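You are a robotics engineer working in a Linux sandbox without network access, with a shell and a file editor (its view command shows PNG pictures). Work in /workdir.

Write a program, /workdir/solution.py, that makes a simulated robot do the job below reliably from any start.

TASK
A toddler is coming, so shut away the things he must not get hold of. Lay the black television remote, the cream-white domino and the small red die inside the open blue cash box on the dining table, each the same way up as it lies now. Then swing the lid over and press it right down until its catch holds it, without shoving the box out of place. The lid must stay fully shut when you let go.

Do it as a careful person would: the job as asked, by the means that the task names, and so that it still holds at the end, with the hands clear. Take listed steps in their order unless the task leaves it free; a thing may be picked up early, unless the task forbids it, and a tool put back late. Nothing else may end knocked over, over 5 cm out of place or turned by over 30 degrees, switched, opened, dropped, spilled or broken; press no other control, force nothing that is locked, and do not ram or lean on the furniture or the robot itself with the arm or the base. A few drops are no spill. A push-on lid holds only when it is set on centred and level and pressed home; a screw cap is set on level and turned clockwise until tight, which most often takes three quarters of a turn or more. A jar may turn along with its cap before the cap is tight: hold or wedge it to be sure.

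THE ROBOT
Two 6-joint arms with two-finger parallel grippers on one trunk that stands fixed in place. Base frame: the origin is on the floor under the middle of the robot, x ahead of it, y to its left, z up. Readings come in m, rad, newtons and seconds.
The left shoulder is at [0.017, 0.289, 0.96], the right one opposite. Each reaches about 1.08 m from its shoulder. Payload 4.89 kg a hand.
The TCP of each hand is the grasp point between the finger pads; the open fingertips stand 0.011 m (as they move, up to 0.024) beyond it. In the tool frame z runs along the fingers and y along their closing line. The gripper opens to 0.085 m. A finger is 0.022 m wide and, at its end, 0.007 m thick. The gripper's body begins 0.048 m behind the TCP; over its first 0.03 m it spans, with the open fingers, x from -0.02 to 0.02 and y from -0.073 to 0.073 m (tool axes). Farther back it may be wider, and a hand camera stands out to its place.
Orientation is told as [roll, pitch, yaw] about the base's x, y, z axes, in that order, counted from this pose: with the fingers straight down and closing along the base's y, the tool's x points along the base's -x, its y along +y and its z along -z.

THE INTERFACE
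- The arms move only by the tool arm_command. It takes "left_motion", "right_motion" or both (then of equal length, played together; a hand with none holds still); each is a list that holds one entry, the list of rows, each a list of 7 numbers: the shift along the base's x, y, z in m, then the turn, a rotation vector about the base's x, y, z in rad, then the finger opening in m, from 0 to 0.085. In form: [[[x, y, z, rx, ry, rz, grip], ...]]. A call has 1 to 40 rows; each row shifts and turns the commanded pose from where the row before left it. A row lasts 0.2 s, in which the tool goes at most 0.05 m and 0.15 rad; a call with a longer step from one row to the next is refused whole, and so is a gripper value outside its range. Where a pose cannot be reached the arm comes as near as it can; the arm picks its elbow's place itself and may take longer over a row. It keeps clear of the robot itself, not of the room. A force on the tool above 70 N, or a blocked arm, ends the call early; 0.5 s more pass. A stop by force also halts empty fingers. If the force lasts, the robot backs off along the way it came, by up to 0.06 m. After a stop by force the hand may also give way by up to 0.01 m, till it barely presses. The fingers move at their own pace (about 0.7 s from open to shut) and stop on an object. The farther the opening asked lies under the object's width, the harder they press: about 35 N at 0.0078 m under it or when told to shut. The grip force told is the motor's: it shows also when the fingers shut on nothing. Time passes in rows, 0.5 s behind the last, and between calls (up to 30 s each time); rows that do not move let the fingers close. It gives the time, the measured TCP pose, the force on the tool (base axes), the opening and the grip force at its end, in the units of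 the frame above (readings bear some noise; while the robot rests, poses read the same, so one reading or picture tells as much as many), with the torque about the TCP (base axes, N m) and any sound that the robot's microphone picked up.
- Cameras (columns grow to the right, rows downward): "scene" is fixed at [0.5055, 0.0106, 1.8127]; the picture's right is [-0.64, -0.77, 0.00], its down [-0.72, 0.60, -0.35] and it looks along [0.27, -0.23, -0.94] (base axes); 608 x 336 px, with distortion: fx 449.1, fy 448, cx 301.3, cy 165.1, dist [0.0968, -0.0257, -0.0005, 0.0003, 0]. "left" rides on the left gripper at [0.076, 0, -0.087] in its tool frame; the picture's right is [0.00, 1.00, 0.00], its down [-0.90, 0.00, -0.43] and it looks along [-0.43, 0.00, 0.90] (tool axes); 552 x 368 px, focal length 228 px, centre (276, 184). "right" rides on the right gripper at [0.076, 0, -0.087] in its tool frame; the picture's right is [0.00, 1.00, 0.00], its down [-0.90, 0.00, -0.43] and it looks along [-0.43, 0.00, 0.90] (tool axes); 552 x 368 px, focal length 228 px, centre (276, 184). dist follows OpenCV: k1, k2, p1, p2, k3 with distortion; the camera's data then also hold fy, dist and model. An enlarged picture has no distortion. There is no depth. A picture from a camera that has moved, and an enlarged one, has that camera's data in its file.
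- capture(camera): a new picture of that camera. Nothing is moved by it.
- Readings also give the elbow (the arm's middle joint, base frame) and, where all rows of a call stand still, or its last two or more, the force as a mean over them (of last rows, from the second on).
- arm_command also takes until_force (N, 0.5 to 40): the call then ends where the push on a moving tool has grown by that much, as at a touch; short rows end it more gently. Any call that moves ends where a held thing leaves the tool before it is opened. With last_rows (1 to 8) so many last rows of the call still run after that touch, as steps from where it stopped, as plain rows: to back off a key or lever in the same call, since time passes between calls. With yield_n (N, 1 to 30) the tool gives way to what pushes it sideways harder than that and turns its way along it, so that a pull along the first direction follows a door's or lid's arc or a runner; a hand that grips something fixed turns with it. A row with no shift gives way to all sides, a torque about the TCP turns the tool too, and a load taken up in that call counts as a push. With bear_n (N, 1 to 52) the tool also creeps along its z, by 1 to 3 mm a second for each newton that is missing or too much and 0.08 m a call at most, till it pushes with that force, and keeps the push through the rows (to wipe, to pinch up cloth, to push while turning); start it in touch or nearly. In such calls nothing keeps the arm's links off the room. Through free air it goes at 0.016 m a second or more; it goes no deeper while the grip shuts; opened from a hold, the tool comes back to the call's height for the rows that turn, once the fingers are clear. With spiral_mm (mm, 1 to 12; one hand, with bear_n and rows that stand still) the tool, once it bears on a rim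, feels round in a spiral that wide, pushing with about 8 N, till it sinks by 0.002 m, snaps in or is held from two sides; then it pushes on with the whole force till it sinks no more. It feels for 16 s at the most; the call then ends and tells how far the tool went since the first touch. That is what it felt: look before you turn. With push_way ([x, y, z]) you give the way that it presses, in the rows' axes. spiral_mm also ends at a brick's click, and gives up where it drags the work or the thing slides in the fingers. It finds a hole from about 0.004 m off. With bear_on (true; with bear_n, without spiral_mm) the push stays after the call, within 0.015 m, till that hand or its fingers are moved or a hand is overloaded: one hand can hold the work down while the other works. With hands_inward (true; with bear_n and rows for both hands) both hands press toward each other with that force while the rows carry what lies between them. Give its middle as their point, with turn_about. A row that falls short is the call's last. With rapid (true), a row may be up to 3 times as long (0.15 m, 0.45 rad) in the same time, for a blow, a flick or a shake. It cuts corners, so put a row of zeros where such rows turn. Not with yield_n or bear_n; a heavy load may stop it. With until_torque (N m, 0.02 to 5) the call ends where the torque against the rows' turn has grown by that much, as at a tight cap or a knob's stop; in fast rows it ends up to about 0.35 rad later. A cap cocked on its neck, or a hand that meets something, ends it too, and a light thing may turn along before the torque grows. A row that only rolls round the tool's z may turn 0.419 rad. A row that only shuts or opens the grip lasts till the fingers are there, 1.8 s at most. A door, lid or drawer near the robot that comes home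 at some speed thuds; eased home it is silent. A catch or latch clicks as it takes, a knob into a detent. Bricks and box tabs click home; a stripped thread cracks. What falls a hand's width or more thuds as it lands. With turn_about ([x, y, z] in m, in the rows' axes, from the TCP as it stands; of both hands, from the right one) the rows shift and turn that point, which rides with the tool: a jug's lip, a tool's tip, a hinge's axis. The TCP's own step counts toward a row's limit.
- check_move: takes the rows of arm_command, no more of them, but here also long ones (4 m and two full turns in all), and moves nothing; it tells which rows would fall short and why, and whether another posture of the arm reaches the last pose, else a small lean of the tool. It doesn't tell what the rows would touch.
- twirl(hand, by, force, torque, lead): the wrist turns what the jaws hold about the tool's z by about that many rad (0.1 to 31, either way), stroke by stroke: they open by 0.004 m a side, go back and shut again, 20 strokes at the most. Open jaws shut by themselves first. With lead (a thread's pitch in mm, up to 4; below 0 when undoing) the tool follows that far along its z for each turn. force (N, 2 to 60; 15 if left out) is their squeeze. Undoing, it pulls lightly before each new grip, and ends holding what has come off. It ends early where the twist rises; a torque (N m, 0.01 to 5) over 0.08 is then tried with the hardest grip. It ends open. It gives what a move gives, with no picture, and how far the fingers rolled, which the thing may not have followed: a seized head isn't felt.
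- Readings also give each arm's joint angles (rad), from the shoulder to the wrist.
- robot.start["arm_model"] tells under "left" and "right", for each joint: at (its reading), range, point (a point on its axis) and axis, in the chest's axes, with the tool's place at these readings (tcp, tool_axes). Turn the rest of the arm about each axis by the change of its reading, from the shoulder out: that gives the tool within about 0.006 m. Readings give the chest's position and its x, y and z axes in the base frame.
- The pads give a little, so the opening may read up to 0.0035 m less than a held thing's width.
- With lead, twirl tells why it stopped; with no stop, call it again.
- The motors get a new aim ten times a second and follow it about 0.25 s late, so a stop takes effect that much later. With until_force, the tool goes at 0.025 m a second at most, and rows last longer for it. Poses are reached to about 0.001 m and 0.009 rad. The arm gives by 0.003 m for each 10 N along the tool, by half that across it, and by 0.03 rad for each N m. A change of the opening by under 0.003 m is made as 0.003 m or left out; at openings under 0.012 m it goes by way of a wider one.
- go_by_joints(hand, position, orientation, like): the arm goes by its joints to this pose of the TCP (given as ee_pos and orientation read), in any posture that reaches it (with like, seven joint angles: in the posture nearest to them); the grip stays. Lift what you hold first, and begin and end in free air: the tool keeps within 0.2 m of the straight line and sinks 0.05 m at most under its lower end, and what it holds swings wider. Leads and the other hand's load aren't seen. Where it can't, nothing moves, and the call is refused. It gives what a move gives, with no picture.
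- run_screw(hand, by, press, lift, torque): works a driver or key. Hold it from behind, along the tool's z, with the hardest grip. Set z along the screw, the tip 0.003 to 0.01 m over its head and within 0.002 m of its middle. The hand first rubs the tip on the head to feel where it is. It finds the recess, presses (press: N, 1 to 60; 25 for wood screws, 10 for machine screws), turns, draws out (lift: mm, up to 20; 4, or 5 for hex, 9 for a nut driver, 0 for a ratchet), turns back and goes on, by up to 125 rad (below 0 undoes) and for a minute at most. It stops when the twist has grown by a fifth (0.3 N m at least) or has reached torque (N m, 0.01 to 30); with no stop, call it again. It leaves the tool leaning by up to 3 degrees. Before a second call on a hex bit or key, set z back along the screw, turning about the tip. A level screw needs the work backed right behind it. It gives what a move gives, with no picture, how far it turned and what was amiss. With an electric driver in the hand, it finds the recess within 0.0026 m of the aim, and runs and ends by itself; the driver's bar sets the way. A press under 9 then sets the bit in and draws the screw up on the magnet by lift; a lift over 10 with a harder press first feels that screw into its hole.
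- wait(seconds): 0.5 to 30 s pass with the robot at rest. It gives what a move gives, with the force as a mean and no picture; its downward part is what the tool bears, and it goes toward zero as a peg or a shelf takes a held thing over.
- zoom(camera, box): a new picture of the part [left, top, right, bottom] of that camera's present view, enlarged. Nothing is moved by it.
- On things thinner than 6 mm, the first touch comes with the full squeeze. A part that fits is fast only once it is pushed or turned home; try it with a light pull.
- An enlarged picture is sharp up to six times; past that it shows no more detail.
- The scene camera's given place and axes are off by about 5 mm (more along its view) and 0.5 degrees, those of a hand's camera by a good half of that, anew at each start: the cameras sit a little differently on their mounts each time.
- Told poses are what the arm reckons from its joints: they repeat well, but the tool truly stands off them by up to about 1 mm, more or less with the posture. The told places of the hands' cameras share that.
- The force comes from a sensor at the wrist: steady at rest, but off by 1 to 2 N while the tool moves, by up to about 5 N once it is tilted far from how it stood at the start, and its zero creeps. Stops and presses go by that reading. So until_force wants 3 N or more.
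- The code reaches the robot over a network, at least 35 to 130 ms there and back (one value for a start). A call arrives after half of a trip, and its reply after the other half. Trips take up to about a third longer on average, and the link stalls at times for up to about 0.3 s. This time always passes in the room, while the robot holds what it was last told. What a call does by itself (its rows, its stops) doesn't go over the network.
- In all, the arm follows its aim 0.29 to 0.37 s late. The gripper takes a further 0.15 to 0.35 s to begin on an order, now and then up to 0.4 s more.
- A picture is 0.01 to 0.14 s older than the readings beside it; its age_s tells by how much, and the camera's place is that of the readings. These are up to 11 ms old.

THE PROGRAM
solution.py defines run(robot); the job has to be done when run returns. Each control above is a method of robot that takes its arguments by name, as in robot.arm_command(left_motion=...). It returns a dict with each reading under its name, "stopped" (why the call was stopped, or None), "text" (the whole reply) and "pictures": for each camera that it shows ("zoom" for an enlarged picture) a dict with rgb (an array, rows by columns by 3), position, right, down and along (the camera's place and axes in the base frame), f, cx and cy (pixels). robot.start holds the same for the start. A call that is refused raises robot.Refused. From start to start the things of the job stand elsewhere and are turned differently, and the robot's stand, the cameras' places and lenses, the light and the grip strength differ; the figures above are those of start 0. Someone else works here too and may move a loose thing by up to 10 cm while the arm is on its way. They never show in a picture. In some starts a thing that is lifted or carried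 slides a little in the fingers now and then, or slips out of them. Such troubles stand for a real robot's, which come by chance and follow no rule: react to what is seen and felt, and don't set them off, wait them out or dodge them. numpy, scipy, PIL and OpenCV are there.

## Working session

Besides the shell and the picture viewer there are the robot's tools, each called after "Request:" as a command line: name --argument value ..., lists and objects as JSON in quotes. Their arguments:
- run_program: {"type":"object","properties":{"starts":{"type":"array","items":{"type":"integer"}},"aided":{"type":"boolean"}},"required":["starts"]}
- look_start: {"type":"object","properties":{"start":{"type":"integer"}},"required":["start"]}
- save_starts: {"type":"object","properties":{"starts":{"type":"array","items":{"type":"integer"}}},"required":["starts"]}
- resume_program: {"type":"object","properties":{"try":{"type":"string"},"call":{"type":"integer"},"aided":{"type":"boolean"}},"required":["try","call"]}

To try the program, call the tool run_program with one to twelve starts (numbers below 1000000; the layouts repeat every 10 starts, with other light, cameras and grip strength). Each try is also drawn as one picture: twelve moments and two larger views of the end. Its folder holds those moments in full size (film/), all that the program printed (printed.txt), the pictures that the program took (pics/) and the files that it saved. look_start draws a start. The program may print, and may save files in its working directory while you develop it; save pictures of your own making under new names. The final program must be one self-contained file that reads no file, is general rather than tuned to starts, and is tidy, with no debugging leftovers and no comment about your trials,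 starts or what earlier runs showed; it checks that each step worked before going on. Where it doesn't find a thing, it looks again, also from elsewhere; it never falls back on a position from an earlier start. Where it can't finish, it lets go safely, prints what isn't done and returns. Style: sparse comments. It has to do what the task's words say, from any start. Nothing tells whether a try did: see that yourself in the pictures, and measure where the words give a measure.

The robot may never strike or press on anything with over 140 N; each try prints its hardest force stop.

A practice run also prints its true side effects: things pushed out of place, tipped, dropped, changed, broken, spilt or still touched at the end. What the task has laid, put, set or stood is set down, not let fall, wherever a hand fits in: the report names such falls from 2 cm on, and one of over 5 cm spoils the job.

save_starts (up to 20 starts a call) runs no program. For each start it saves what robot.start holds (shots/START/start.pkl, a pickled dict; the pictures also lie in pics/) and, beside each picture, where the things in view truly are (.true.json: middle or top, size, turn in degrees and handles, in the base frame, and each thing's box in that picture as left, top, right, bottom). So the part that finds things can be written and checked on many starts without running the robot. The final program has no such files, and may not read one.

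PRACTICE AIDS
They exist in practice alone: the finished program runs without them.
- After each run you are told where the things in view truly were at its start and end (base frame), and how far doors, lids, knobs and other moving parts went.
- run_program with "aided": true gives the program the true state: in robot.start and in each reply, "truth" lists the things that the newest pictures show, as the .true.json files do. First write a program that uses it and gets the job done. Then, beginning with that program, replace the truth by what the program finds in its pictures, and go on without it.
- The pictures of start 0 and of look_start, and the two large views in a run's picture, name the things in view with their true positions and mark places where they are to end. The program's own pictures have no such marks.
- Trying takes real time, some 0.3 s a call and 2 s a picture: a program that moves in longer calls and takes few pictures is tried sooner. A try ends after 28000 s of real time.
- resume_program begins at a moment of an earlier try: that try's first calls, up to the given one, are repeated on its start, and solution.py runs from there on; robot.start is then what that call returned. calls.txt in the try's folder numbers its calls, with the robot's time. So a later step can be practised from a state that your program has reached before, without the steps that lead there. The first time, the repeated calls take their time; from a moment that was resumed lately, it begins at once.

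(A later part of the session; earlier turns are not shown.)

```bash
cd /workdir && cat src/a_geom.py src/b_plan.py
```

```text
"""Shut the remote, the domino and the die away in the cash box."""
from dataclasses import dataclass, replace
from functools import lru_cache
from itertools import product

import cv2
import numpy as np
from scipy.optimize import minimize
from scipy.spatial.transform import Rotation

SIZES = {"remote": (0.18, 0.046, 0.018), "domino": (0.048, 0.024, 0.009), "die": (0.016, 0.016, 0.016)}

# The cash box in its own frame: origin under its middle, x along the hinge, y toward the lock.
BOX_HALF = np.array([0.125, 0.084])
INNER_HALF = np.array([0.1215, 0.0805])
RIM, FLOOR = 0.053, 0.004
HINGE = np.array([0.0, -0.086, 0.054])
LID_LENGTH, LID_THICK = 0.170, 0.028
LID_OPEN = np.radians(105)

BOWL_RADIUS, BOWL_MIDDLE = 0.13, 0.088
CHAIR_GAP, CHAIR_RISE = 0.04, 0.105
TABLE_REACH = 0.5

DOWN = np.diag([-1.0, 1.0, -1.0])
UP = np.array([0.0, 0.0, 1.0])
FACES = np.array([[0, 0, 1], [1, 0, 0], [0, 1, 0], [-1, 0, 0], [0, -1, 0], [0, 0, -1]])
PAD_HALF = 0.011
WIDE = 0.085
LINK_RADII = np.repeat([0.052, 0.058, 0.064], [5, 1, 8])
APPROACH, HOVER, CARRY, OVER_RIM = 0.075, 0.028, 0.028, 0.074
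SQUEEZE, RELEASE = 0.012, 0.008
STIFFNESS = 1600
NEVER = 1000.0


class Trouble(Exception):
    """A step did not go as planned."""


# ---------------------------------------------------------------- geometry

def turn(vector):
    return Rotation.from_rotvec(vector).as_matrix()


def about(axis, angle):
    return turn(np.multiply.outer(angle, np.eye(3)[axis]))


def wrap(angle, period=2 * np.pi):
    return (angle + period / 2) % period - period / 2


def unit(vector):
    return vector / (np.linalg.norm(vector, axis=-1, keepdims=True) + 1e-12)


def axes_of(pose):
    """Tool axes of poses given as x, y, z, lean about x, lean about y, yaw."""
    pose = np.asarray(pose, float)
    return turn(pose[..., 3:] * [1, 1, 0]) @ about(2, pose[..., 5]) @ DOWN


def pose_of(place, axes):
    along = axes[..., 2]
    lean = unit(np.cross(-UP, along)) * np.arccos(np.clip(-along[..., 2:], -1, 1))
    flat = turn(-lean) @ axes @ DOWN
    yaw = np.arctan2(flat[..., 1:2, 0], flat[..., 0:1, 0])
    return np.concatenate([place, lean[..., :2], yaw], axis=-1)


def shifted(pose, shift):
    shift = np.asarray(shift, float)
    return pose + np.concatenate([shift, np.zeros_like(shift)], axis=-1)


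def flat_grid(radius, step):
    span = np.arange(-round(radius / step), round(radius / step) + 1) * step
    return np.stack(np.meshgrid(span, span, [0]), axis=-1)[:, :, 0]


def corners(low, high):
    return np.array([[x, y, z] for z in (low[2], high[2])
                     for x, y in ((low[0], low[1]), (high[0], low[1]), (high[0], high[1]), (low[0], high[1]))])


@dataclass
class Solid:
    middle: np.ndarray
    axes: np.ndarray
    half: np.ndarray
    radius: float = 0.0

    def distance(self, points):
        x, y, z = np.abs(self.axes.T @ (points - self.middle).reshape(-1, 3).T) - self.half[:, None]
        outside = np.sqrt(np.maximum(x, 0) ** 2 + np.maximum(y, 0) ** 2 + np.maximum(z, 0) ** 2)
        inside = np.minimum(np.maximum(np.maximum(x, y), z), 0)
        return (outside + inside - self.radius).reshape(points.shape[:-1])


def block(origin, axes, low, high):
    low, high = np.array(low, float), np.array(high, float)
    return Solid(origin + axes @ (low + high) / 2, axes, (high - low) / 2)


@dataclass
class Thing:
    name: str
    foot: np.ndarray
    yaw: float
    size: tuple

    def solid(self):
        length, width, height = self.size
        return block(self.foot, about(2, self.yaw), (-length / 2, -width / 2, 0), (length / 2, width / 2, height))

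    @property
    def long(self):
        return self.size[0] > WIDE

    @property
    def period(self):
        return np.pi if self.size[0] > self.size[1] else np.pi / 2

    def balls(self):
        """Balls (x, y, z, radius) that fill the thing, in its own frame."""
        radius = min(self.size) / 2 * (0.5 if self.name == "die" else 1.0)
        spans = [np.linspace(-s / 2 + radius, s / 2 - radius, int(np.ceil((s - 2 * radius) / 0.016 - 1e-6)) + 1)
                 for s in self.size]
        middles = np.stack(np.meshgrid(*spans), axis=-1).reshape(-1, 3) + UP * self.size[2] / 2
        return np.c_[middles, np.full(len(middles), radius * 1.2)]


@dataclass
class Box:
    foot: np.ndarray
    yaw: float
    lid: float = LID_OPEN

    @property
    def axes(self):
        return about(2, self.yaw)

    def to_room(self, local):
        return self.foot + np.asarray(local, float) @ self.axes.T

    def to_local(self, points):
        return (points - self.foot) @ self.axes

    def near_end(self, arm):
        return np.sign(self.to_local(arm.base)[0])

    def covers(self, points):
        return np.all(np.abs(self.to_local(points)[..., :2]) < BOX_HALF, axis=-1)

    def walls(self):
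        (x, y), (inner_x, inner_y) = BOX_HALF, INNER_HALF
        spans = [((-x, -y), (x, -inner_y)), ((-x, inner_y), (x, y)), ((-x, -y), (-inner_x, y)), ((inner_x, -y), (x, y))]
        return [block(self.foot, self.axes, (*low, 0), (*high, RIM)) for low, high in spans]

    def lid_solids(self):
        hinge, axes = self.to_room(HINGE), self.axes @ about(0, self.lid)
        return [block(hinge, axes, (-BOX_HALF[0], 0, 0), (BOX_HALF[0], LID_LENGTH + 0.005, LID_THICK)),
                block(hinge, axes, (-0.058, 0.078, 0), (0.058, 0.094, LID_THICK + 0.017))]


class World:
    """What is known of the table and of all that stands on and around it."""

    def __init__(self, box):
        self.box = box
        self.things = {}
        self.edge = None
        self.bowl = None

    @property
    def table(self):
        return self.box.foot[2]

    def support(self, points):
        return self.table + FLOOR * self.box.covers(points)

    def stowed(self, name):
        return name in self.things and self.box.covers(self.things[name].foot)

    def inland(self, points):
        """How far points lie inside the table's near edge."""
        direction, offset = self.edge
        return points @ direction - offset

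    def surroundings(self):
        solids = []
        if self.bowl is not None:
            solids.append(Solid(self.bowl + UP * BOWL_MIDDLE, np.eye(3), np.zeros(3), BOWL_RADIUS))
        if self.edge is not None:
            direction, offset = self.edge
            axes = np.c_[direction, np.cross(UP, direction), UP]
            solids.append(block(direction * offset, axes, (-0.12, -2, 0), (-CHAIR_GAP, 2, self.table + CHAIR_RISE)))
        return solids

    def solids(self, without=None):
        things = [thing.solid() for thing in self.things.values() if not without or thing.name != without.name]
        return self.box.walls() + self.box.lid_solids() + self.surroundings() + things


# ---------------------------------------------------------------- the arm's shape and reach

def tip_reach(opening):
    """How far the fingertips stand beyond the TCP."""
    return np.sqrt(0.0575 ** 2 - (opening / 2 - 0.0057) ** 2) - 0.033


def hand_balls(opening, camera):
    """Balls (x, y, z, radius, may touch the floor) that cover the gripper and its camera, in the tool frame."""
    tip, face = tip_reach(opening), opening / 2
    swing = 0.57 - np.arcsin((face - 0.0057) / 0.0575)
    crank = (0.0306 + 0.0318 * np.cos(swing), -0.0835 + 0.0318 * np.sin(swing))
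    root, knuckle = (face + 0.007, tip - 0.045), (face + 0.0255, tip - 0.051)
    bars = [((face + 0.0035, tip - 0.003), (face + 0.0035, tip - 0.003), 1, 0.0035, 0.012),
            ((face + 0.0065, tip - 0.012), (face + 0.0065, tip - 0.034), 3, 0.0065, 0.012),
            (root, knuckle, 2, 0.008, 0.015), (knuckle, crank, 5, 0.007, 0.013),
            (root, (0.0132, -0.0775), 4, 0.007, 0.0195)]
    balls = [(sx * (half - radius), sy * y, z, radius) for start, end, count, radius, half in bars
             for y, z in np.linspace(start, end, count) for sx in (-1, 1) for sy in (-1, 1)]
    balls += [(0, 0, -0.068, 0.021), (0, 0.024, -0.085, 0.021), (0, -0.024, -0.085, 0.021)]
    balls += [(0.026 * np.cos(a), 0.026 * np.sin(a), -0.111, 0.014) for a in np.arange(8) * np.pi / 4]
    balls += [(0, 0, z, 0.041) for z in np.arange(-0.135, -0.22, -0.025)]
    balls += [(camera[0] + 0.006, camera[1] + y, camera[2] - 0.011, 0.02) for y in (-0.012, 0.012)]
    balls = np.array(balls + [(0.05, 0, -0.118, 0.012)])
    return np.c_[balls, balls[:, 2] > tip - 0.036]


class Arm:
    """Link places and joint margins of one arm, for many poses at once."""

    def __init__(self, start, hand):
        model = start["arm_model"][hand]
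        points, tcp = np.array(model["point"]), np.array(model["tcp"])
        across, along = np.array(model["axis"][1]), np.array(model["tool_axes"])[:, 2]
        flat = points - np.outer(points @ across, across)
        self.base = points[0] + start["chest position"]
        self.upper, self.fore = np.linalg.norm(flat[3] - flat[1]), np.linalg.norm(flat[4] - flat[3])
        self.hand_length = abs((tcp - points[5]) @ along)
        wrist = tcp - unit(tcp - points[6]) * self.hand_length
        self.wrist_length = np.linalg.norm(wrist - points[5])
        self.offset = (wrist - points[0]) @ across
        axes = Rotation.from_euler("xyz", start[hand + "_orientation"]).as_matrix() @ DOWN
        view = start["pictures"][hand]
        self.camera = (view["position"] - np.array(start[hand + "_ee_pos"])) @ axes
        self.camera_axes = axes.T @ np.c_[view["right"], view["down"], view["along"]]

    def posture(self, poses):
        """For each pose: middles of balls along wrist and forearm, how far it overstrains the arm, and its yaw
        counted the way that the last joint can turn."""
        axes = axes_of(poses)
        along = axes[:, :, 2]
        wrist = poses[:, :3] - self.hand_length * along
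        x, y = (wrist - self.base)[:, :2].T
        bearing = np.arctan2(y, x) - np.arcsin(np.clip(self.offset / np.hypot(x, y), -1, 1))
        outward = np.c_[np.cos(bearing), np.sin(bearing), 0 * x]
        across = np.cross(UP, outward)
        link = unit(np.cross(along, across))
        knee = wrist - self.wrist_length * link
        reach, rise = ((knee - self.base) * outward).sum(1), knee[:, 2] - self.base[2]
        span = np.hypot(reach, rise)
        cosine = (self.upper ** 2 + span ** 2 - self.fore ** 2) / (2 * self.upper * span)
        slope = (np.arctan2(rise, reach) + np.arccos(np.clip(cosine, -1, 1)))[:, None]
        elbow = self.base + self.upper * (outward * np.cos(slope) + UP * np.sin(slope))
        cuff = knee - self.offset * across
        roll = np.arctan2((axes[:, :, 1] * link).sum(1), (axes[:, :, 1] * np.cross(link, along)).sum(1))
        strain = np.maximum(span - (self.upper + self.fore - 0.01), 0) + np.maximum(0.35 - span, 0)
        strain += 0.1 * (np.maximum(np.abs(roll) - 2.85, 0) + np.maximum(np.abs((along * across).sum(1)) - 0.85, 0))
        links = [wrist, (wrist + knee) / 2, knee - 0.018 * link, *np.linspace(knee, cuff, 5)[1:],
                 *np.linspace(cuff, elbow, 15)[1:8]]
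        return np.stack(links, axis=1), strain, bearing - roll + wrap(poses[:, 5] - bearing + roll)

    def unwound(self, poses):
        poses = np.array(poses, float)
        poses[..., 5] = self.posture(poses.reshape(-1, 6))[2].reshape(poses.shape[:-1])
        return poses

    def judge(self, poses, balls, solids, floor, touching=False):
        """Clearance and strain of each pose. With touching, the fingertips and their load may meet the floor."""
        links, strain, _ = self.posture(poses)
        points = np.concatenate([poses[:, None, :3] + balls[:, :3] @ axes_of(poses).transpose(0, 2, 1), links], axis=1)
        radii = np.r_[balls[:, 3], LINK_RADII]
        gaps = points[..., 2] - floor
        if touching:
            gaps[:, np.flatnonzero(balls[:, 4])] = 1.0
        for solid in solids:
            gaps = np.minimum(gaps, solid.distance(points))
        return (gaps - radii).min(1), strain


# ---------------------------------------------------------------- planning

def shortfall(clearance, wanted):
    return np.maximum(1 - clearance / wanted, 0) ** 2


def line(start, end, step=0.015):
    count = int(np.ceil(max(np.linalg.norm((end - start)[:3]), 0.15 * np.linalg.norm((end - start)[3:])) / step))
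    return np.linspace(start, end, max(count, 1) + 1)


@dataclass
class Grasp:
    """The tool's place and axes in the frame of the thing that it holds."""
    thing: Thing
    place: np.ndarray
    axes: np.ndarray
    width: float = 0.0
    opening: float = 0.0
    gap: float = 0.0
    cost: float = 0.0
    skew: float = 0.0
    kind: tuple = ()
    way: np.ndarray = None
    turned: "Grasp" = None

    def tool(self, lies):
        """The tool's poses for poses of the thing."""
        axes = axes_of(lies) @ DOWN
        return pose_of(lies[..., :3] + axes @ self.place, axes @ self.axes)

    def lie(self, pose):
        """The thing's pose for a pose of the tool."""
        axes = axes_of(pose) @ self.axes.T
        return pose_of(pose[:3] - axes @ self.place, axes @ DOWN)

    def holding(self, foot, yaw):
        axes = about(2, yaw)
        return pose_of(foot + axes @ self.place, axes @ self.axes)

    def balls(self, arm, opening):
        """Balls that cover the hand and what it holds."""
        load = self.thing.balls() if self.thing else np.zeros((0, 4))
        load = np.c_[(load[:, :3] - self.place) @ self.axes, load[:, 3], np.ones(len(load))]
        return np.r_[hand_balls(opening, arm.camera), load]


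EMPTY = Grasp(None, np.zeros(3), DOWN)


def arches(arm, world, start, goal):
    """First guesses at a path's vias: up and back toward the shoulder."""
    for share, rise, back, lean in product((0.1, 0.3), (0.0, 0.1, 0.15, 0.3), (0.0, 0.08, 0.16, 0.22), (0.0, 0.4)):
        vias = start + np.outer([share, 1 - share], goal - start)
        outward = unit((vias[:, :3] - arm.base) * [1, 1, 0])
        vias[:, 2] = np.maximum(vias[:, 2], world.table + rise)
        vias[:, :3] -= back * outward
        vias[:, 3:5] += lean * np.cross(outward, UP)[:, :2]
        yield vias


def detours(arm, box, start, goal):
    """First guesses for a load: low, round the near end of the box."""
    for gap, height, swing in product((0.05, 0.07), (CARRY, OVER_RIM), np.radians(np.arange(-180, 180, 15))):
        vias = start + np.outer([0, 0.2, 0.9, 1], goal - start)
        local = box.to_local(vias[:, :3])
        local[:, 0], local[1:3, 2] = box.near_end(arm) * (BOX_HALF[0] + gap), height
        vias[:, :3], vias[:, 5] = box.to_room(local), (start[5] + goal[5]) / 2 + swing
        yield vias


def find_path(arm, world, pose, goal, grasp, opening):
    """Stops, as poses of what is held, that lead clear of everything; a load stays level, low and over the table."""
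    balls, solids = grasp.balls(arm, opening), world.solids(grasp.thing)
    ends, end_strain = arm.judge(np.array([pose, goal]), balls, solids, world.table)
    start, goal = grasp.lie(pose), grasp.lie(goal)
    yaws = arm.posture(grasp.tool(line(start, goal)))[2]
< truncated lines 373-432 >
...ut the closing line; awkward ones get at cramped things."""
    height = thing.size[2]
    gap = min(height / 5, 0.004)
    across, back = np.meshgrid(np.linspace(-PAD_HALF, PAD_HALF, 23), np.linspace(0, 0.03, 31))
    for quarter, tilt, share, slack, skew in product(
            (0, 2) if thing.long else range(4),
            np.radians(np.arange(-60, 61, 7.5) if awkward else np.arange(-45, 46, 5)),
            (0, -0.5, 0.5, -1, 1) if thing.long else (0, -1, 1) if awkward else (0,), (0.018, 0.01),
            np.radians([0, -22, 22, 40] if awkward and thing.name == "die" else [0])):
        width, slide = thing.size[1 - quarter % 2], share * min(thing.size[quarter % 2] / 4, 0.03)
        heading, leaning = about(2, quarter * np.pi / 2), about(1, tilt) @ DOWN
        pad = np.c_[across.ravel(), 0 * back.ravel(), tip_reach(width) - back.ravel()] @ leaning.T
        rise = gap - pad[:, 2].min()
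        place = [slide - pad[pad[:, 2] + rise < height, 0].mean(), 0, rise]
        opening = width * (np.cos(skew) + abs(np.sin(skew))) + slack
        cost = 1.2 * (tilt ** 2 + abs(share)) + 0.7 * (slack < 0.012) + 2 * abs(skew)
        yield Grasp(thing, heading @ place, heading @ leaning, width, opening, gap, cost, skew, (width, tilt, share))


def turning_grasps(die, face):
    """Grasps that can turn the die by a quarter so that this face comes up, or to a side if it is underneath."""
    width, gap, quarter = die.size[0], 0.002, about(1, -np.pi / 2)
    middle = UP * width / 2
    for side, tilt, flip in product([face] if face < 5 else range(1, 5), np.radians([30, 45, 60]), (0, np.pi)):
        heading, axes = about(2, (side - 1) * np.pi / 2), about(1, tilt) @ about(2, flip) @ DOWN
        tip = np.array([PAD_HALF * np.cos(tilt) + gap - width / 2, 0, PAD_HALF * np.sin(tilt) + gap])
        place = tip - axes[:, 2] * tip_reach(width)
        turned = Grasp(die, middle + quarter @ (place - middle), quarter @ axes, width)
        cost = 2 * (tilt - np.pi / 4) ** 2 + 0.5 * (axes[2, 0] < 0)
        yield Grasp(die, heading @ place, heading @ axes, width, width + 0.018, gap, cost, turned=turned)


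def usable(arm, world, grasps):
    """Those of the grasps that can be made where the thing lies, the best first."""
    rated = []
    for grasp in grasps:
        pose = grasp.holding(grasp.thing.foot, grasp.thing.yaw + grasp.skew)
        if arm.posture(pose[None])[1][0] == 0:
            cost, way = way_out(arm, world, pose, grasp.balls(arm, grasp.opening), world.solids(grasp.thing))
            rated.append(replace(grasp, way=way, cost=grasp.cost + cost + 0.04 * pose[5] ** 2))
    return sorted((grasp for grasp in rated if grasp.cost < NEVER), key=lambda grasp: grasp.cost)


def room_round(thing, feet, yaws, solids):
    """How far the thing would be from the nearest solid in each of these places."""
    balls = thing.balls()
    points = feet[:, None] + balls[:, :3] @ about(2, yaws).transpose(0, 2, 1)
    return np.min([(solid.distance(points) - balls[:, 3]).min(1) for solid in solids], axis=0)


def rate_laying(arm, world, grasp, feet, yaws, wanted):
    """What it costs the hand to let go of the thing, or to take it, in each of these places."""
    poses = grasp.holding(feet, yaws)
    above, costs = shifted(poses, UP * OVER_RIM), np.full(len(poses), NEVER)
    near = np.flatnonzero(arm.posture(poses)[1] + arm.posture(above)[1] == 0)
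    if len(near):
        balls, solids = hand_balls(grasp.width + RELEASE, arm.camera), world.solids(grasp.thing)
        low, high = (arm.judge(p[near], balls, solids, feet[0, 2], touching=True)[0] for p in (poses, above))
        clearance = np.minimum(low, high - 0.004)
        costs[near] = 6 * shortfall(clearance, wanted) + 1000 * np.maximum(0.002 - clearance, 0)
    return costs + 0.04 * poses[:, 5] ** 2


def find_slot(arm, world, grasp):
    """The best place in the box for what this grasp holds, as cost and the thing as it would lie there."""
    box, thing, random = world.box, grasp.thing, np.random.default_rng(0)
    xs = np.arange(-0.02, 0.021, 0.005) if thing.long else np.arange(-0.1, 0.101, 0.015)
    yaws = np.radians([0, 180] if thing.long else np.arange(0, 360, 15))
    spots = np.stack(np.meshgrid(xs, np.arange(-0.06, 0.061, 0.008), yaws), axis=-1).reshape(-1, 3)
    for scale in (1.0, 0.6, 0.3, 0.0):
        feet, yaws = box.to_room(np.c_[spots[:, :2], np.full(len(spots), FLOOR)]), spots[:, 2] + box.yaw
        room = room_round(thing, feet, yaws, world.solids(thing))
        costs = 4 * shortfall(room, 0.018) + 1000 * np.maximum(0.003 - room, 0)
        # The remote goes lengthwise toward the hinge, which leaves the others a strip along the front.
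        if thing.long or not world.stowed("remote"):
            costs += 40 * np.maximum(spots[:, 1] + 0.01 if thing.long else 0.035 - spots[:, 1], 0)
        free = costs < 6
        costs[free] += rate_laying(arm, world, grasp, feet[free], yaws[free], 0.016)
        costs[~free] = NEVER
        best = costs.argmin()
        spots = np.repeat(spots[costs.argsort()[:6]], 30, axis=0)
        spots[1:] += scale * random.normal(size=spots[1:].shape) * [0.005, 0.003, 0.1 * (not thing.long)]
    return costs[best] if costs[best] < 9 else NEVER, replace(thing, foot=feet[best], yaw=yaws[best])


def find_clearing(arm, world, grasp, sequels=()):
    """Like find_slot, but for an open place on the table from which one of the sequels can take the thing again."""
    thing, feet = grasp.thing, (world.box.foot + flat_grid(0.42, 0.03)).reshape(-1, 3)
    column = feet[:, None] + np.outer([0.03, 0.08, 0.14, 0.2], UP)
    space = np.min([solid.distance(column).min(1) for solid in world.solids(thing)], axis=0) - thing.size[0] / 2
    costs = 4 * shortfall(space, 0.14) + 6 * shortfall(world.inland(feet) - thing.size[0] / 2, 0.1)
    costs += 2 * np.linalg.norm(feet - thing.foot, axis=1) + 10 * np.maximum(np.linalg.norm(feet - arm.base, axis=1) - 0.9, 0)
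    chosen = np.repeat(costs.argsort()[:20], 24)
    feet, yaws = feet[chosen], np.tile(np.radians(np.arange(0, 360, 15)), 20)
    costs = costs[chosen] + rate_laying(arm, world, grasp, feet, yaws, 0.025) + 0.1 * np.abs(wrap(yaws - thing.yaw))
    if sequels:
        costs += np.min([sequel.cost + rate_laying(arm, world, sequel, feet, yaws, 0.03) for sequel in sequels], axis=0)
    best = costs.argmin()
    return costs[best] if costs[best] < 12 else NEVER, replace(thing, foot=feet[best], yaw=yaws[best])


@dataclass
class Move:
    cost: float = NEVER
    grasp: Grasp = None
    goal: Thing = None


def best_move(grasps, find_place, tries=12):
    """The cheapest pair of one of the grasps, which come the best first, and the place that it finds."""
    best, kinds = Move(), set()
    for grasp in grasps:
        if grasp.cost >= best.cost or len(kinds) == tries:
            break
        if (grasp.kind or id(grasp)) not in kinds:
            kinds.add(grasp.kind or id(grasp))
            cost, goal = find_place(grasp)
            best = min(best, Move(grasp.cost + cost, grasp, goal), key=lambda move: move.cost)
    return best


def plan_direct(arm, world, thing):
    return best_move(usable(arm, world, side_grasps(thing)), lambda grasp: find_slot(arm, world, grasp), 100)


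def plan_stowing(arm, world, thing):
    """The move into the box or, where the thing lies cramped, one into the open."""
    direct = plan_direct(arm, world, thing)
    if direct.cost > 5:
        aside = best_move(usable(arm, world, side_grasps(thing, True)), lambda grasp: find_clearing(arm, world, grasp))
        if aside.grasp and max(aside.grasp.cost, plan_direct(arm, world, aside.goal).cost) < direct.cost - 1.5:
            return aside
    return direct


def plan_turning(arm, world, die, face):
    """The move that turns this face of the die toward the top, or one to where that can be done."""
    turning = list(turning_grasps(die, face))
    move = best_move(usable(arm, world, turning), lambda grasp: find_clearing(arm, world, grasp.turned))
    if move.grasp and move.grasp.cost < 4:
        return move
    grasps = usable(arm, world, side_grasps(die)) or usable(arm, world, side_grasps(die, True))
    return best_move(grasps, lambda grasp: find_clearing(arm, world, grasp, turning), 4)


def fingertip_pose(point, heading, lean, flip):
    """The pose that puts the lowest edge of the shut fingertips on the point, pointing down and along the heading."""
    axes = about(2, heading) @ about(1, -lean) @ about(2, flip) @ DOWN
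    tips = np.array([[x, 0, tip_reach(0)] for x in (-PAD_HALF, PAD_HALF)]) @ axes.T
    return pose_of(point - tips[tips[:, 2].argmin()], axes)


def choose_fingertip(arm, world, points, shift, solids):
    """A free pose, or None, for bearing on one of the points from above and moving on by the shift."""
    poses = np.array([fingertip_pose(*choice) for choice in product(
        points, np.radians(np.arange(0, 360, 15)), np.radians([10, 20, 30, 40, 50]), (0, np.pi))])
    backward = unit(0.3 * UP - axes_of(poses)[:, :, 2]) * 0.05
    moves = [0 * backward + shift * k / 3 for k in range(4)] + [backward, backward + shift]
    judged = [arm.judge(shifted(poses, move), hand_balls(0, arm.camera), solids, world.table, touching=True)
              for move in moves]
    clearance, strain = np.min([j[0] for j in judged], axis=0), np.max([j[1] for j in judged], axis=0)
    costs = 5 * shortfall(clearance, 0.03) + (poses[:, 3:5] ** 2).sum(1) + 0.05 * poses[:, 5] ** 2
    costs[(strain > 0) | (clearance < 0.003)] = np.inf
    best = costs.argmin()
    return (poses[best], backward[best]) if costs[best] < np.inf else None


def choose_slide(arm, world, thing, cost_now):
    """Fingertip pose, way back and shift that draw a cramped thing into the open, or None if that gains little."""
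    solids = world.solids(thing)
    options = []
    for heading, distance in product(np.radians(np.arange(0, 360, 22.5)), (0.04, 0.07, 0.1)):
        shift = about(2, heading) @ [distance, 0, 0]
        feet = thing.foot + np.outer(np.linspace(0, 1, 12), shift)
        room = room_round(thing, feet, np.full(len(feet), thing.yaw), solids)
        if room.min() >= min(0.01, room[0] - 0.001) and world.inland(feet[-1]) > 0.02 + thing.size[0] / 2:
            column = feet[-1] + np.outer([0.03, 0.08, 0.14, 0.2], UP)
            space = min(0.11, *(solid.distance(column).min() for solid in solids))
            beyond = max(np.linalg.norm((feet[-1] - arm.base)[:2]) - 0.88, 0)
            options.append((0.15 * distance + beyond - space, shift))
    # On the remote the fingertip must stay off the row of keys.
    spots = [(x, y) for x in (-0.0165, 0.0165) for y in (-0.015, 0.015)] if thing.long else [(0, 0)]
    points = [thing.foot + about(2, thing.yaw) @ [x, y, thing.size[2]] for x, y in spots]
    for _, shift in sorted(options, key=lambda option: option[0])[:5]:
        if plan_direct(arm, world, replace(thing, foot=thing.foot + shift)).cost < cost_now - 1.5:
            fingertip = choose_fingertip(arm, world, points, shift, solids)
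            if fingertip:
                return (*fingertip, shift)
    return None


def lid_swing(box, along, pitch, last_roll, flip):
    """Poses and openings that keep the lid's edge between the fingers until it is nearly down."""
    poses, openings = [], []

    def add(angle, depth, shift=(0, 0, 0)):
        roll = np.interp(angle, np.radians([15, 85]), [last_roll, 0])
        skew = roll + angle - np.pi / 2
        opening = np.clip((LID_THICK + 0.022 * abs(np.sin(skew))) / np.cos(skew) + 0.018, 0.048, WIDE)
        frame = about(0, -roll)
        edge = HINGE + about(0, angle) @ [along, LID_LENGTH, 0]
        tip = tip_reach(opening)
        deepest = tip * np.cos(pitch) + PAD_HALF * abs(np.sin(pitch))
        slack = np.interp(angle, np.radians([50, 90]), [0, 0.007])
        place = edge + frame @ [tip * np.sin(pitch), slack - opening / 2, deepest - depth] + shift
        poses.append(pose_of(box.to_room(place), box.axes @ frame @ about(1, pitch) @ about(2, flip) @ DOWN))
        openings.append(opening)

    last_depth = 0.016
    last_angle = np.arcsin((last_depth * np.cos(last_roll) + 0.007 * np.sin(last_roll) + 0.005) / LID_LENGTH)
    add(box.lid, -0.04)
    for angle in np.linspace(box.lid, last_angle, 36):
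        add(angle, np.interp(angle, [last_angle, 0.4], [last_depth, 0.022]))
    for shift in np.linspace(0.003, 0.024, 8):
        add(last_angle, last_depth, (0, shift, 0))
    add(last_angle, last_depth, (0, 0.035, 0.07))
    return np.array(poses), np.array(openings)


def choose_lid_swing(arm, world):
    box = world.box
    side = box.near_end(arm)
    solids = world.surroundings() + [thing.solid() for thing in world.things.values()]
    best_cost, best = np.inf, None
    for along in (0.08, 0.095):
        for pitch in np.radians([10, 20, 30, 40]):
            for last_roll in np.radians([32, 40]):
                for flip in (0, np.pi):
                    poses, openings = lid_swing(box, side * along, side * pitch, last_roll, flip)
                    clearance, strain = arm.judge(poses, hand_balls(WIDE, arm.camera), solids, world.table)
                    cost = 5 * shortfall(clearance.min(), 0.025) + pitch ** 2 - 2 * last_roll + 5 * along
                    if strain.max() == 0 and clearance.min() > 0.005 and cost < best_cost:
                        best_cost, best = cost, (poses, openings)
    if best is None:
        raise Trouble("the lid is out of reach")
    return best


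def choose_view(arm, world, target, eye, opening):
    """A free pose, or None, whose camera looks at the target from as near to the eye as can be."""
    grid = np.stack(np.meshgrid(*[np.linspace(-0.12, 0.12, 7)] * 2, [-0.04, 0, 0.04]), axis=-1).reshape(-1, 3)
    eyes = eye + grid
    along = unit(target - eyes)
    right = unit(np.cross((target - eye) * [1, 1, 0], along))
    axes = np.stack([right, np.cross(along, right), along], axis=-1) @ about(0, 0.1) @ arm.camera_axes.T
    poses = pose_of(eyes - axes @ arm.camera, axes)
    clearance, strain = arm.judge(poses, hand_balls(opening, arm.camera), world.solids(), world.table)
    costs = np.linalg.norm(grid, axis=1) + ((strain > 0) | (clearance < 0.03))
    return poses[costs.argmin()] if costs.min() < 1 else None


def sight_lines(arm, world, thing):
    """Places from which the thing is in plain sight: a steep one, then slanting ones, those on the robot's side first."""
    toward = unit((arm.base - thing.foot) * [1, 1, 0])
    headings = about(2, thing.yaw + np.radians(np.arange(0, 360, 45)))[:, :, 0]
    headings = headings[np.argsort(-headings @ toward - 0.7 * (np.arange(8) % 2))]
    offsets = [0.08 * toward + 0.27 * UP, *(0.19 * (headings + UP)), *(0.1 * headings[:3] + 0.27 * UP)]
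    for offset in offsets:
        ray = thing.foot + UP * thing.size[2] + np.outer(np.linspace(0.02, 1, 50), offset)
        if min(solid.distance(ray).min() for solid in world.solids(thing)) > 0.004:
            yield thing.foot + offset
```

```bash
cd /workdir && cat src/d_hand.py src/dev3.py
```

```text
# ---------------------------------------------------------------- moving

class Hand:
    """Sends poses to one arm as rows and keeps its last readings."""

    def __init__(self, robot, side):
        self.robot, self.side = robot, side
        self.arm = Arm(robot.start, side)
        self.reply = robot.start
        self.opening = WIDE
        self.heard = ""

    def read(self, name):
        return np.array(self.reply[f"{self.side}_{name}"], float)

    @property
    def pose(self):
        return pose_of(self.read("ee_pos"), Rotation.from_euler("xyz", self.read("orientation")).as_matrix() @ DOWN)

    @property
    def width(self):
        return float(self.read("grip_width"))

    def aloft(self, reach, spread, lean):
        """A pose high in the free air, so far ahead of the shoulder and out to its side."""
        base = self.arm.base
        return np.r_[base + [reach, spread * np.sign(base[1]), 0.28], 0, -lean, 0]

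    def send(self, rows, **options):
        """Plays the rows and tells why they were stopped, if they were."""
        for first in range(0, len(rows), 40):
            motion = {f"{self.side}_motion": [np.asarray(rows[first:first + 40], float).tolist()]}
            self.reply = self.robot.arm_command(**motion, **options)
            self.heard += self.reply["text"].lower()
            if self.reply["stopped"]:
                return self.reply["stopped"]
        return None

    def rows(self, poses, openings=None):
        poses = np.array([self.pose, *poses])
        axes = axes_of(poses)
        turns = Rotation.from_matrix(axes[1:] @ axes[:-1].transpose(0, 2, 1)).as_rotvec()
        openings = np.full(len(turns), self.opening) if openings is None else openings
        return np.c_[np.diff(poses[:, :3], axis=0), turns, openings]

    def follow(self, stops, pace, grasp=EMPTY):
        """Takes what is held through the stops, easing in and out of each, and checks that it arrives."""
        for start, stop in zip(stops, stops[1:]):
            change = stop - start
            count = int(np.ceil(1.5 * max(np.linalg.norm(change[:3]) / pace, np.abs(change[3:]).sum() / 0.13))) + 1
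            share = np.linspace(0, 1, count + 1)[1:, None]
            poses = grasp.tool(start + change * share ** 2 * (3 - 2 * share))
            stopped = self.send(self.rows(poses))
            miss = self.pose - poses[-1]
            if stopped or np.linalg.norm(miss[:3]) > 0.008 or np.linalg.norm(wrap(miss[3:])) > 0.06:
                raise Trouble(stopped or "the arm fell short of its aim")

    def go(self, goal, pace=0.02):
        self.follow(self.arm.unwound([self.pose, goal]), pace)

    def feel(self, goal, force, step=0.002):
        """Creeps toward the goal and tells whether something was touched."""
        stopped = self.send(self.rows(line(*self.arm.unwound([self.pose, goal]), step)[1:]), until_force=force)
        if stopped and "as much as was asked" not in stopped:
            raise Trouble(stopped)
        return bool(stopped)

    def nudge(self, shift, rows=1, **options):
        return self.send([[*np.divide(shift, rows), 0, 0, 0, self.opening]] * rows, **options)

    def grip(self, opening):
        self.opening = float(np.clip(opening, 0, WIDE))
        self.nudge(0 * UP, 3)

    def picture(self, point=None, half=0.0):
        """A picture from the hand's camera; with a point, enlarged to show that far round it."""
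        if point is None:
            return self.robot.capture(camera=self.side)["pictures"][self.side]
        lens, pose = self.robot.start["pictures"][self.side], self.pose
        x, y, z = ((point - pose[:3]) @ axes_of(pose) - self.arm.camera) @ self.arm.camera_axes
        size = np.array(lens["rgb"].shape[1::-1])
        reach = size * np.clip(half * lens["f"] / z / size[1], 0.085, 0.5)
        middle = np.clip(np.array([x, y]) / z * lens["f"] + [lens["cx"], lens["cy"]], reach, size - reach)
        return self.robot.zoom(camera=self.side, box=[int(v) for v in (*middle - reach, *middle + reach)])["pictures"]["zoom"]


# development only
import pickle, time, traceback
_run = run
def run(robot):
    LOG, TEXTS, EV = [], [], []
    class Spy:
        def __init__(s, r): s.r = r; s.start = r.start; s.Refused = r.Refused; s.last = r.start
        def __getattr__(s, n):
            f = getattr(s.r, n)
            def g(**k):
                x = f(**k); TEXTS.append('### %d %s %s\n%s' % (len(TEXTS) + 1, n, {a: b for a, b in k.items() if 'motion' not in a}, x['text']))
                if n in ('capture', 'zoom'):
                    fn = [fr.name for fr in traceback.extract_stack()]
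                    tag = [t for t in ('survey', 'read_die', 'wrong_face', 'confirm', 'check_box', 'lid_stands', 'begin') if t in fn]
                    LOG.append(dict(tag='_'.join(tag), call=len(TEXTS), pic=x['pictures']['zoom' if n == 'zoom' else k['camera']], width=s.last['right_grip_width'], truth=x.get('truth')))
                else: s.last = x
                return x
            return g
    spy = Spy(robot)
    def note(*a): EV.append('%3d %5.0f ' % (len(TEXTS), spy.last['clock']) + ' '.join(str(x) for x in a))
    np.set_printoptions(suppress=True, precision=4, linewidth=200)
    def wrapm(name, before=None, after=None):
        f = getattr(Job, name)
        def g(s, *a):
            if before: note(name, before(s, *a))
            r = f(s, *a)
            if after: note(name, '->', after(s, r))
            return r
        setattr(Job, name, g)
    T = lambda t: t and '%s %s %.0f' % (t.name, t.foot, np.degrees(t.yaw))
    wrapm('survey', None, lambda s, r: '%s %.3f lid %.1f bowl %s | %s %s' % (s.world.box.foot, s.world.box.yaw, np.degrees(s.world.box.lid), s.world.bowl, [T(t) for t in s.world.things.values()], s.way_up))
    wrapm('confirm', None, lambda s, r: T(r))
    wrapm('read_die', None, lambda s, r: r)
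    wrapm('wrong_face', None, lambda s, r: r)
    wrapm('take', lambda s, g: '%s w%.3f o%.3f cost %.1f skew %.1f turn %s pose %s' % (T(g.thing), g.width, g.opening, g.cost, g.skew, bool(g.turned), g.holding(g.thing.foot, g.thing.yaw)), lambda s, r: s.hand.width)
    wrapm('lay', lambda s, g: T(g), lambda s, r: '')
    wrapm('slide', lambda s, t, p, b, sh: '%s %s' % (T(t), sh))
    wrapm('check_box', None, lambda s, r: [T(t) for t in s.world.things.values()])
    wrapm('recover', lambda s, t: '%s pose %s width %.4f' % (t, s.hand.pose, s.hand.width))
    wrapm('lid_stands', None, lambda s, r: r)
    wrapm('press_lid', None, lambda s, r: r)
    feel = Hand.feel
    def feel2(s, goal, *a):
        r = feel(s, goal, *a)
        if r: note('   touch', (s.pose - goal)[:3] * 1000, a, s.read('ft_force'))
        return r
    Hand.feel = feel2
    try: _run(spy)
    finally:
        for t in TEXTS:
            for l in t.split('\n'):
                if 'leant' in l or 'heard' in l: EV.append(t.split('\n')[0][:20] + l)
                if 'leant' in l: print(t.split('\n')[0][:20], l)
        print('calls', len(TEXTS), 'clock', spy.last['clock'])
        pickle.dump(LOG, open('log.pkl', 'wb')); open('texts.txt', 'w').write('\n'.join(TEXTS)); open('events.txt', 'w').write('\n'.join(EV) + '\n')
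```

```bash
cd /workdir && cat src/e_job.py
```

```text
# ---------------------------------------------------------------- the job

# Camera places and what they look at, in the box's frame, for a robot at its -x end.
OVER_BOX = ((-0.13, 0.02, 0.33), (0, 0.02, 0.02))
BEFORE_LID = ((-0.1, 0.2, 0.36), (-0.02, -0.03, 0.04))
SURVEY = [((-0.26, -0.1, 0.5), (0.02, -0.1, 0)), BEFORE_LID, OVER_BOX, ((-0.2, -0.3, 0.38), (0.04, -0.28, 0)),
          ((-0.05, -0.25, 0.46), (0.22, -0.25, 0)), ((-0.08, -0.44, 0.33), (0, -0.2, 0.02))]
SEARCH = [((-0.1, -0.55, 0.33), (-0.03, -0.5, 0)), ((-0.28, -0.2, 0.26), (0.02, -0.14, 0)),
          ((-0.28, 0.0, 0.28), (-0.1, 0, 0)), ((0.02, 0.1, 0.4), (0.1, 0, 0)), ((-0.12, 0.3, 0.36), (-0.03, 0.2, 0))]


class Job:
    def __init__(self, robot):
        self.robot = robot
        self.hand = self.world = self.tint = self.missed = None
        self.mount = np.zeros(6)
        self.held = EMPTY
        self.unsure = True
        self.way_up = {}
        self.shaken = set()
        self.latched = False

    # Looking

    def begin(self):
        """Finds the box, takes the hand on the side of its hinge and moves the other one out of the way."""
        hands, pictures = [Hand(self.robot, side) for side in ("left", "right")], dict(self.robot.start["pictures"])
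        for reach, spread, lean in ((0.4, 0.0, 0.3), (0.45, 0.2, 0.6), (0.5, -0.1, 0.5), (None,) * 3):
            box = search_box([View(pictures["scene"])] + [View(pictures[hand.side], hand.arm) for hand in hands])
            if box:
                break
            if reach is None:
                raise Trouble("the cash box is not to be found")
            for hand in hands:
                hand.go(hand.aloft(reach, spread, lean), 0.035)
                pictures[hand.side] = hand.picture()
            pictures["scene"] = self.robot.capture(camera="scene")["pictures"]["scene"]
        self.hand, idle = sorted(hands, key=lambda hand: box.to_local(hand.arm.base)[1])
        idle.go(idle.aloft(0.4, 0.21, 0.0), 0.035)
        self.world = World(box)

    def travel(self, goal):
        hand, held = self.hand, self.held
        stops = find_path(hand.arm, self.world, hand.pose, goal, held, held.width or hand.opening)
        hand.follow(stops, 0.02 if held.thing else 0.035, held)

    def view(self, point=None, half=0.0):
        return View(self.hand.picture(point, half), self.hand.arm, self.hand.width, self.mount, self.tint)

    def looks(self, stations, half=None):
        """Views from those of the stations, pairs of a camera place and a target, that the hand can get to."""
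        for eye, target in stations:
            pose = choose_view(self.hand.arm, self.world, target, eye, WIDE)
            if pose is not None:
                self.hand.opening = WIDE
                self.travel(pose)
                yield self.view(target, half) if half else self.view()

    def round_box(self, stations, half=None):
        box = self.world.box
        return self.looks(box.to_room(np.multiply(stations, [-box.near_end(self.hand.arm), 1, 1])), half)

    def close_looks(self, name):
        """Close views of the thing from one side after another, with the thing as each shows it."""
        thing = self.world.things[name]
        stations = [(eye, thing.foot) for eye in sight_lines(self.hand.arm, self.world, thing)]
        for view in self.looks(stations, 0.03 + thing.size[0] / 2):
            seen = find_thing([view], self.world, self.world.things[name], 0.02)
            if seen:
                yield view, seen

    def survey(self):
        """Finds the box and all that lies round it afresh."""
        world, views = self.world, list(self.round_box(SURVEY))
        world.box, self.mount = fit_box(views, search_box(views[:3]) or world.box, self.mount)
        if world.edge is None:
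            self.tint = np.median([view.tint for view in views], axis=0)
            world.edge = find_edge(views, world.box)
        world.bowl = find_bowl(views, world)
        further, missing = self.round_box(SEARCH), list(SIZES)
        while True:
            for name in list(missing):
                known = world.things.pop(name, None)
                thing = find_thing(views, world, known or Thing(name, world.box.foot, 0.0, SIZES[name]), 0.6, bool(known))
                if thing:
                    world.things[name] = thing
                    missing.remove(name)
            if not missing or not (view := next(further, None)):
                break
            views.append(view)
        self.unsure = False
        for name, thing in world.things.items():
            if name not in self.way_up:
                self.way_up[name] = self.read_die(lambda faces: faces[0])[0] if name == "die" else self.face_up(name, views)

    def face_up(self, name, views):
        return any(shows_top(view, self.world.things[name]) for view in views)

    def read_die(self, question):
        """Looks at the die until its pips settle the question; gives the answer, or None, and the readings."""
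        readings = []
        for view, die in self.close_looks("die"):
            self.world.things["die"] = die
            readings += count_pips(view, self.world, die)
            if settle(readings, question) is not None:
                break
        return settle(readings, question), readings

    def confirm(self, thing):
        """The thing as it is seen just before it is touched."""
        seen = find_thing([self.view(thing.foot, 0.03 + thing.size[0] / 2)], self.world, thing, 0.02)
        if seen:
            shift, along = seen.foot - thing.foot, about(2, thing.yaw)[:, 0]
            if thing.long and abs(shift @ along) < 0.025:
                shift -= along * (shift @ along)
            if np.linalg.norm(shift) + abs(seen.yaw - thing.yaw) * (thing.size[0] - thing.size[1]) / 2 < 0.008:
                return replace(thing, foot=thing.foot + shift)
        # A thing that this view misses a second time, though the survey finds it in the same place, is there.
        if self.missed and np.linalg.norm(self.missed.foot - thing.foot) < 0.006:
            return thing
        self.missed = thing
        raise Trouble(f"the {thing.name} is not where it was")

    def check_box(self):
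        """Checks that all that has been laid in the box lies there."""
        world = self.world
        views = list(self.round_box([OVER_BOX], 0.14))
        for name in filter(world.stowed, SIZES):
            seen = find_thing(views, world, world.things.pop(name), 0.02)
            if seen is None:
                raise Trouble(f"the {name} is not to be seen in the box")
            world.things[name] = seen

    # Handling

    def holding(self):
        return self.held.thing is not None and self.hand.width > self.held.width - 0.005

    def take(self, grasp):
        """Feels for the table on both sides of the thing, grips it just above that and lifts it a little."""
        hand, thing = self.hand, grasp.thing
        hand.opening = grasp.opening
        self.travel(shifted(grasp.holding(thing.foot, thing.yaw + grasp.skew), grasp.way * APPROACH))
        thing = self.confirm(thing)
        pose = grasp.holding(thing.foot, thing.yaw + grasp.skew)
        if hand.feel(shifted(pose, grasp.way * HOVER), 6, 0.005):
            raise Trouble(f"something is in the way to the {thing.name}")
        self.confirm(thing)
        rise = grasp.gap - axes_of(pose)[2, 2] * (tip_reach(grasp.width) - tip_reach(grasp.opening))
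        touched = hand.feel(shifted(pose, UP * 0.002), 5, 0.004) or hand.feel(shifted(pose, -UP * (rise + 0.008)), 4, 0.001)
        if not touched or hand.pose[2] + rise > pose[2] + 0.006:
            raise Trouble(f"the fingers did not find the table beside the {thing.name}")
        hand.nudge(UP * rise, 2)
        hand.grip(grasp.width - SQUEEZE)
        if not -0.004 < hand.width - grasp.width < 0.008:
            self.shaken.add(thing.name)
            raise Trouble(f"the {thing.name} is not rightly between the fingers")
        self.held = grasp.turned or grasp
        lift = APPROACH if self.world.box.covers(thing.foot) else min(CARRY / grasp.way[2], APPROACH)
        hand.go(shifted(pose, grasp.way * lift), 0.015)

    def lay(self, goal):
        """Carries what is held to the goal and lets go once it rests there."""
        hand, pose = self.hand, self.held.holding(goal.foot, goal.yaw)
        self.travel(shifted(pose, UP * (OVER_RIM if self.world.box.covers(goal.foot) else CARRY)))
        touched = hand.feel(shifted(pose, UP * 0.005), 4, 0.004) or hand.feel(shifted(pose, -UP * 0.008), 3, 0.001)
        if goal.long and 0.004 < hand.pose[2] - pose[2] < 0.024:
            # One end has sunk in the fingers; a light push lays the remote flat.
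            hand.feel(shifted(pose, -UP * 0.003), 8, 0.001)
        if not self.holding():
            raise Trouble(f"the {goal.name} has slipped out")
        if not touched or hand.pose[2] - pose[2] > 0.011:
            raise Trouble(f"the {goal.name} does not come to rest where it should")
        hand.nudge(UP * 0.001)
        hand.grip(hand.width + RELEASE)
        self.held, self.world.things[goal.name] = EMPTY, goal
        hand.go(shifted(pose, UP * OVER_RIM))

    def slide(self, thing, pose, back, shift):
        """Draws the thing over the table under a fingertip."""
        hand = self.hand
        hand.grip(0)
        self.travel(shifted(pose, back))
        pose = shifted(pose, self.confirm(thing).foot - thing.foot)
        if hand.feel(shifted(pose, UP * 0.008), 5, 0.004) or not hand.feel(shifted(pose, -UP * 0.006), 3, 0.001):
            raise Trouble(f"the fingertip did not find the {thing.name}")
        self.shaken.add(thing.name)
        hand.nudge(shift, round(np.linalg.norm(shift) / 0.005), bear_n=4, push_way=[0, 0, -1])
        hand.go(shifted(hand.pose, back))
        self.unsure = True

    def withdraw(self):
        hand, held = self.hand, self.held
        balls = held.balls(hand.arm, hand.width)
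        way = way_out(hand.arm, self.world, hand.pose, balls, self.world.solids(held.thing))[1]
        hand.nudge(way * (CARRY if held.thing else APPROACH), 8)

    def recover(self, trouble):
        """Lays down what is still held and takes the hand out of the way."""
        print(f"Setback: {trouble}")
        hand, name = self.hand, self.held.thing and self.held.thing.name
        self.unsure = True
        if name:
            self.shaken.add(name)
            self.world.things.pop(name, None)
        if self.holding():
            try:
                self.withdraw()
                return self.lay(find_clearing(hand.arm, self.world, self.held)[1])
            except Trouble:
                if self.holding():
                    hand.nudge(-UP * 0.3, 80, until_force=4)
        self.held = EMPTY
        hand.grip(hand.width + RELEASE)
        self.withdraw()

    # The steps

    def wrong_face(self, name):
        """For a thing that may have tumbled: 0 if it lies the right way up, else the face that has to come up."""
        wanted = self.way_up[name]
        if name != "die":
            return 0 if not wanted or any(shows_top(*look) for look in self.close_looks(name)) else 5
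        if wanted is None:
            return 0
        face, readings = self.read_die(lambda faces: faces.index(wanted))
        return 5 if face is None else face

    def advance(self, name):
        """Makes the next move with the thing; tells whether there was one to make."""
        arm, world = self.hand.arm, self.world
        if name not in world.things:
            self.unsure = True
            return False
        face = self.wrong_face(name) if name in self.shaken else 0
        thing = world.things[name]
        if face:
            move = plan_turning(arm, world, thing, face) if name == "die" else Move()
        else:
            self.shaken.discard(name)
            if world.stowed(name):
                return True
            move = plan_stowing(arm, world, thing)
        if not move.grasp or move.grasp.cost > 6:
            if slide := choose_slide(arm, world, thing, min(move.cost, 12)):
                self.slide(thing, *slide)
                return True
        if not move.grasp:
            return False
        self.take(move.grasp)
        self.lay(move.goal)
        if world.stowed(name):
            self.check_box()
        return True

    def left_out(self):
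        return [name for name in SIZES if not self.world or not self.world.stowed(name) or name in self.shaken]

    def fill(self):
        tries = dict.fromkeys(SIZES, 0)
        while pending := [name for name in self.left_out() if tries[name] < 15]:
            name = min(pending, key=lambda name: tries[name] // 5)
            tries[name] += 1
            try:
                if self.unsure:
                    self.survey()
                if not self.advance(name):
                    tries[name] += 4
            except Trouble as trouble:
                self.recover(trouble)

    def lid_stands(self):
        box = self.world.box
        body, lid = box_shapes(replace(box, lid=LID_OPEN))
        for view in self.round_box([BEFORE_LID, OVER_BOX]):
            region = view.cover([lid]) * (1 - view.cover([body, body + UP * LID_THICK])) * view.free
            if region.sum() > 300:
                return np.vdot(view.box_blue(), region) > 0.5 * region.sum()
        raise Trouble("the lid is not to be seen")

    def swing_lid(self):
        hand = self.hand
        poses, openings = choose_lid_swing(hand.arm, self.world)
        hand.opening, hand.heard = openings[0], ""
        self.travel(poses[0])
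        if hand.feel(poses[1], 5, 0.005):
            raise Trouble("a finger has met the lid's edge")
        if stopped := hand.send(hand.rows(poses[2:-1], openings[2:-1])):
            raise Trouble(stopped)
        hand.opening = openings[-1]
        hand.go(poses[-1])

    def press_lid(self, force):
        """Presses the lid down over its catch and tells whether it stays down when the finger leaves it."""
        hand, box = self.hand, self.world.box
        spot = box.to_room([0.01 * box.near_end(hand.arm), 0.062, HINGE[2] + LID_THICK])
        fingertip = choose_fingertip(hand.arm, self.world, [spot], 0 * UP, self.world.surroundings())
        if fingertip is None:
            raise Trouble("the lid is out of reach")
        pose = fingertip[0]
        hand.grip(0)
        self.travel(shifted(pose, UP * 0.05))
        if not hand.feel(shifted(pose, -UP * 0.008), 3) or hand.pose[2] > pose[2] + 0.02:
            raise Trouble("the lid does not lie on the box")
        depth = hand.pose[2] - pose[2] + force / STIFFNESS
        hand.nudge(-UP * depth, 20)
        pressed = hand.pose[2]
        hand.nudge(UP * (depth + 0.015), 6)
        hand.feel(shifted(pose, -UP * 0.008), 3)
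        stays = hand.pose[2] < min(pressed + 0.0012, pose[2] + 0.004) and "click" in hand.heard
        hand.nudge(UP * 0.1, 8)
        return stays

    def shut(self):
        forces = [30, 45, 55]
        for _ in range(8):
            try:
                if self.lid_stands():
                    self.swing_lid()
                    continue
                self.world.box.lid = 0.05
                self.latched = self.press_lid(forces.pop(0))
                if self.latched or not forces:
                    return
            except Trouble as trouble:
                self.recover(trouble)


def run(robot):
    job = Job(robot)
    try:
        job.begin()
        job.fill()
        if not job.left_out():
            job.shut()
    except (Trouble, robot.Refused) as trouble:
        print(f"Stopped: {trouble}")
    undone = [f"the {name} is not in the box the right way up" for name in job.left_out()]
    undone += ["the lid is not latched"] * (not job.latched)
    print("Not done: " + "; ".join(undone) if undone else "Done: all three things are in the box and its lid is latched.")
```

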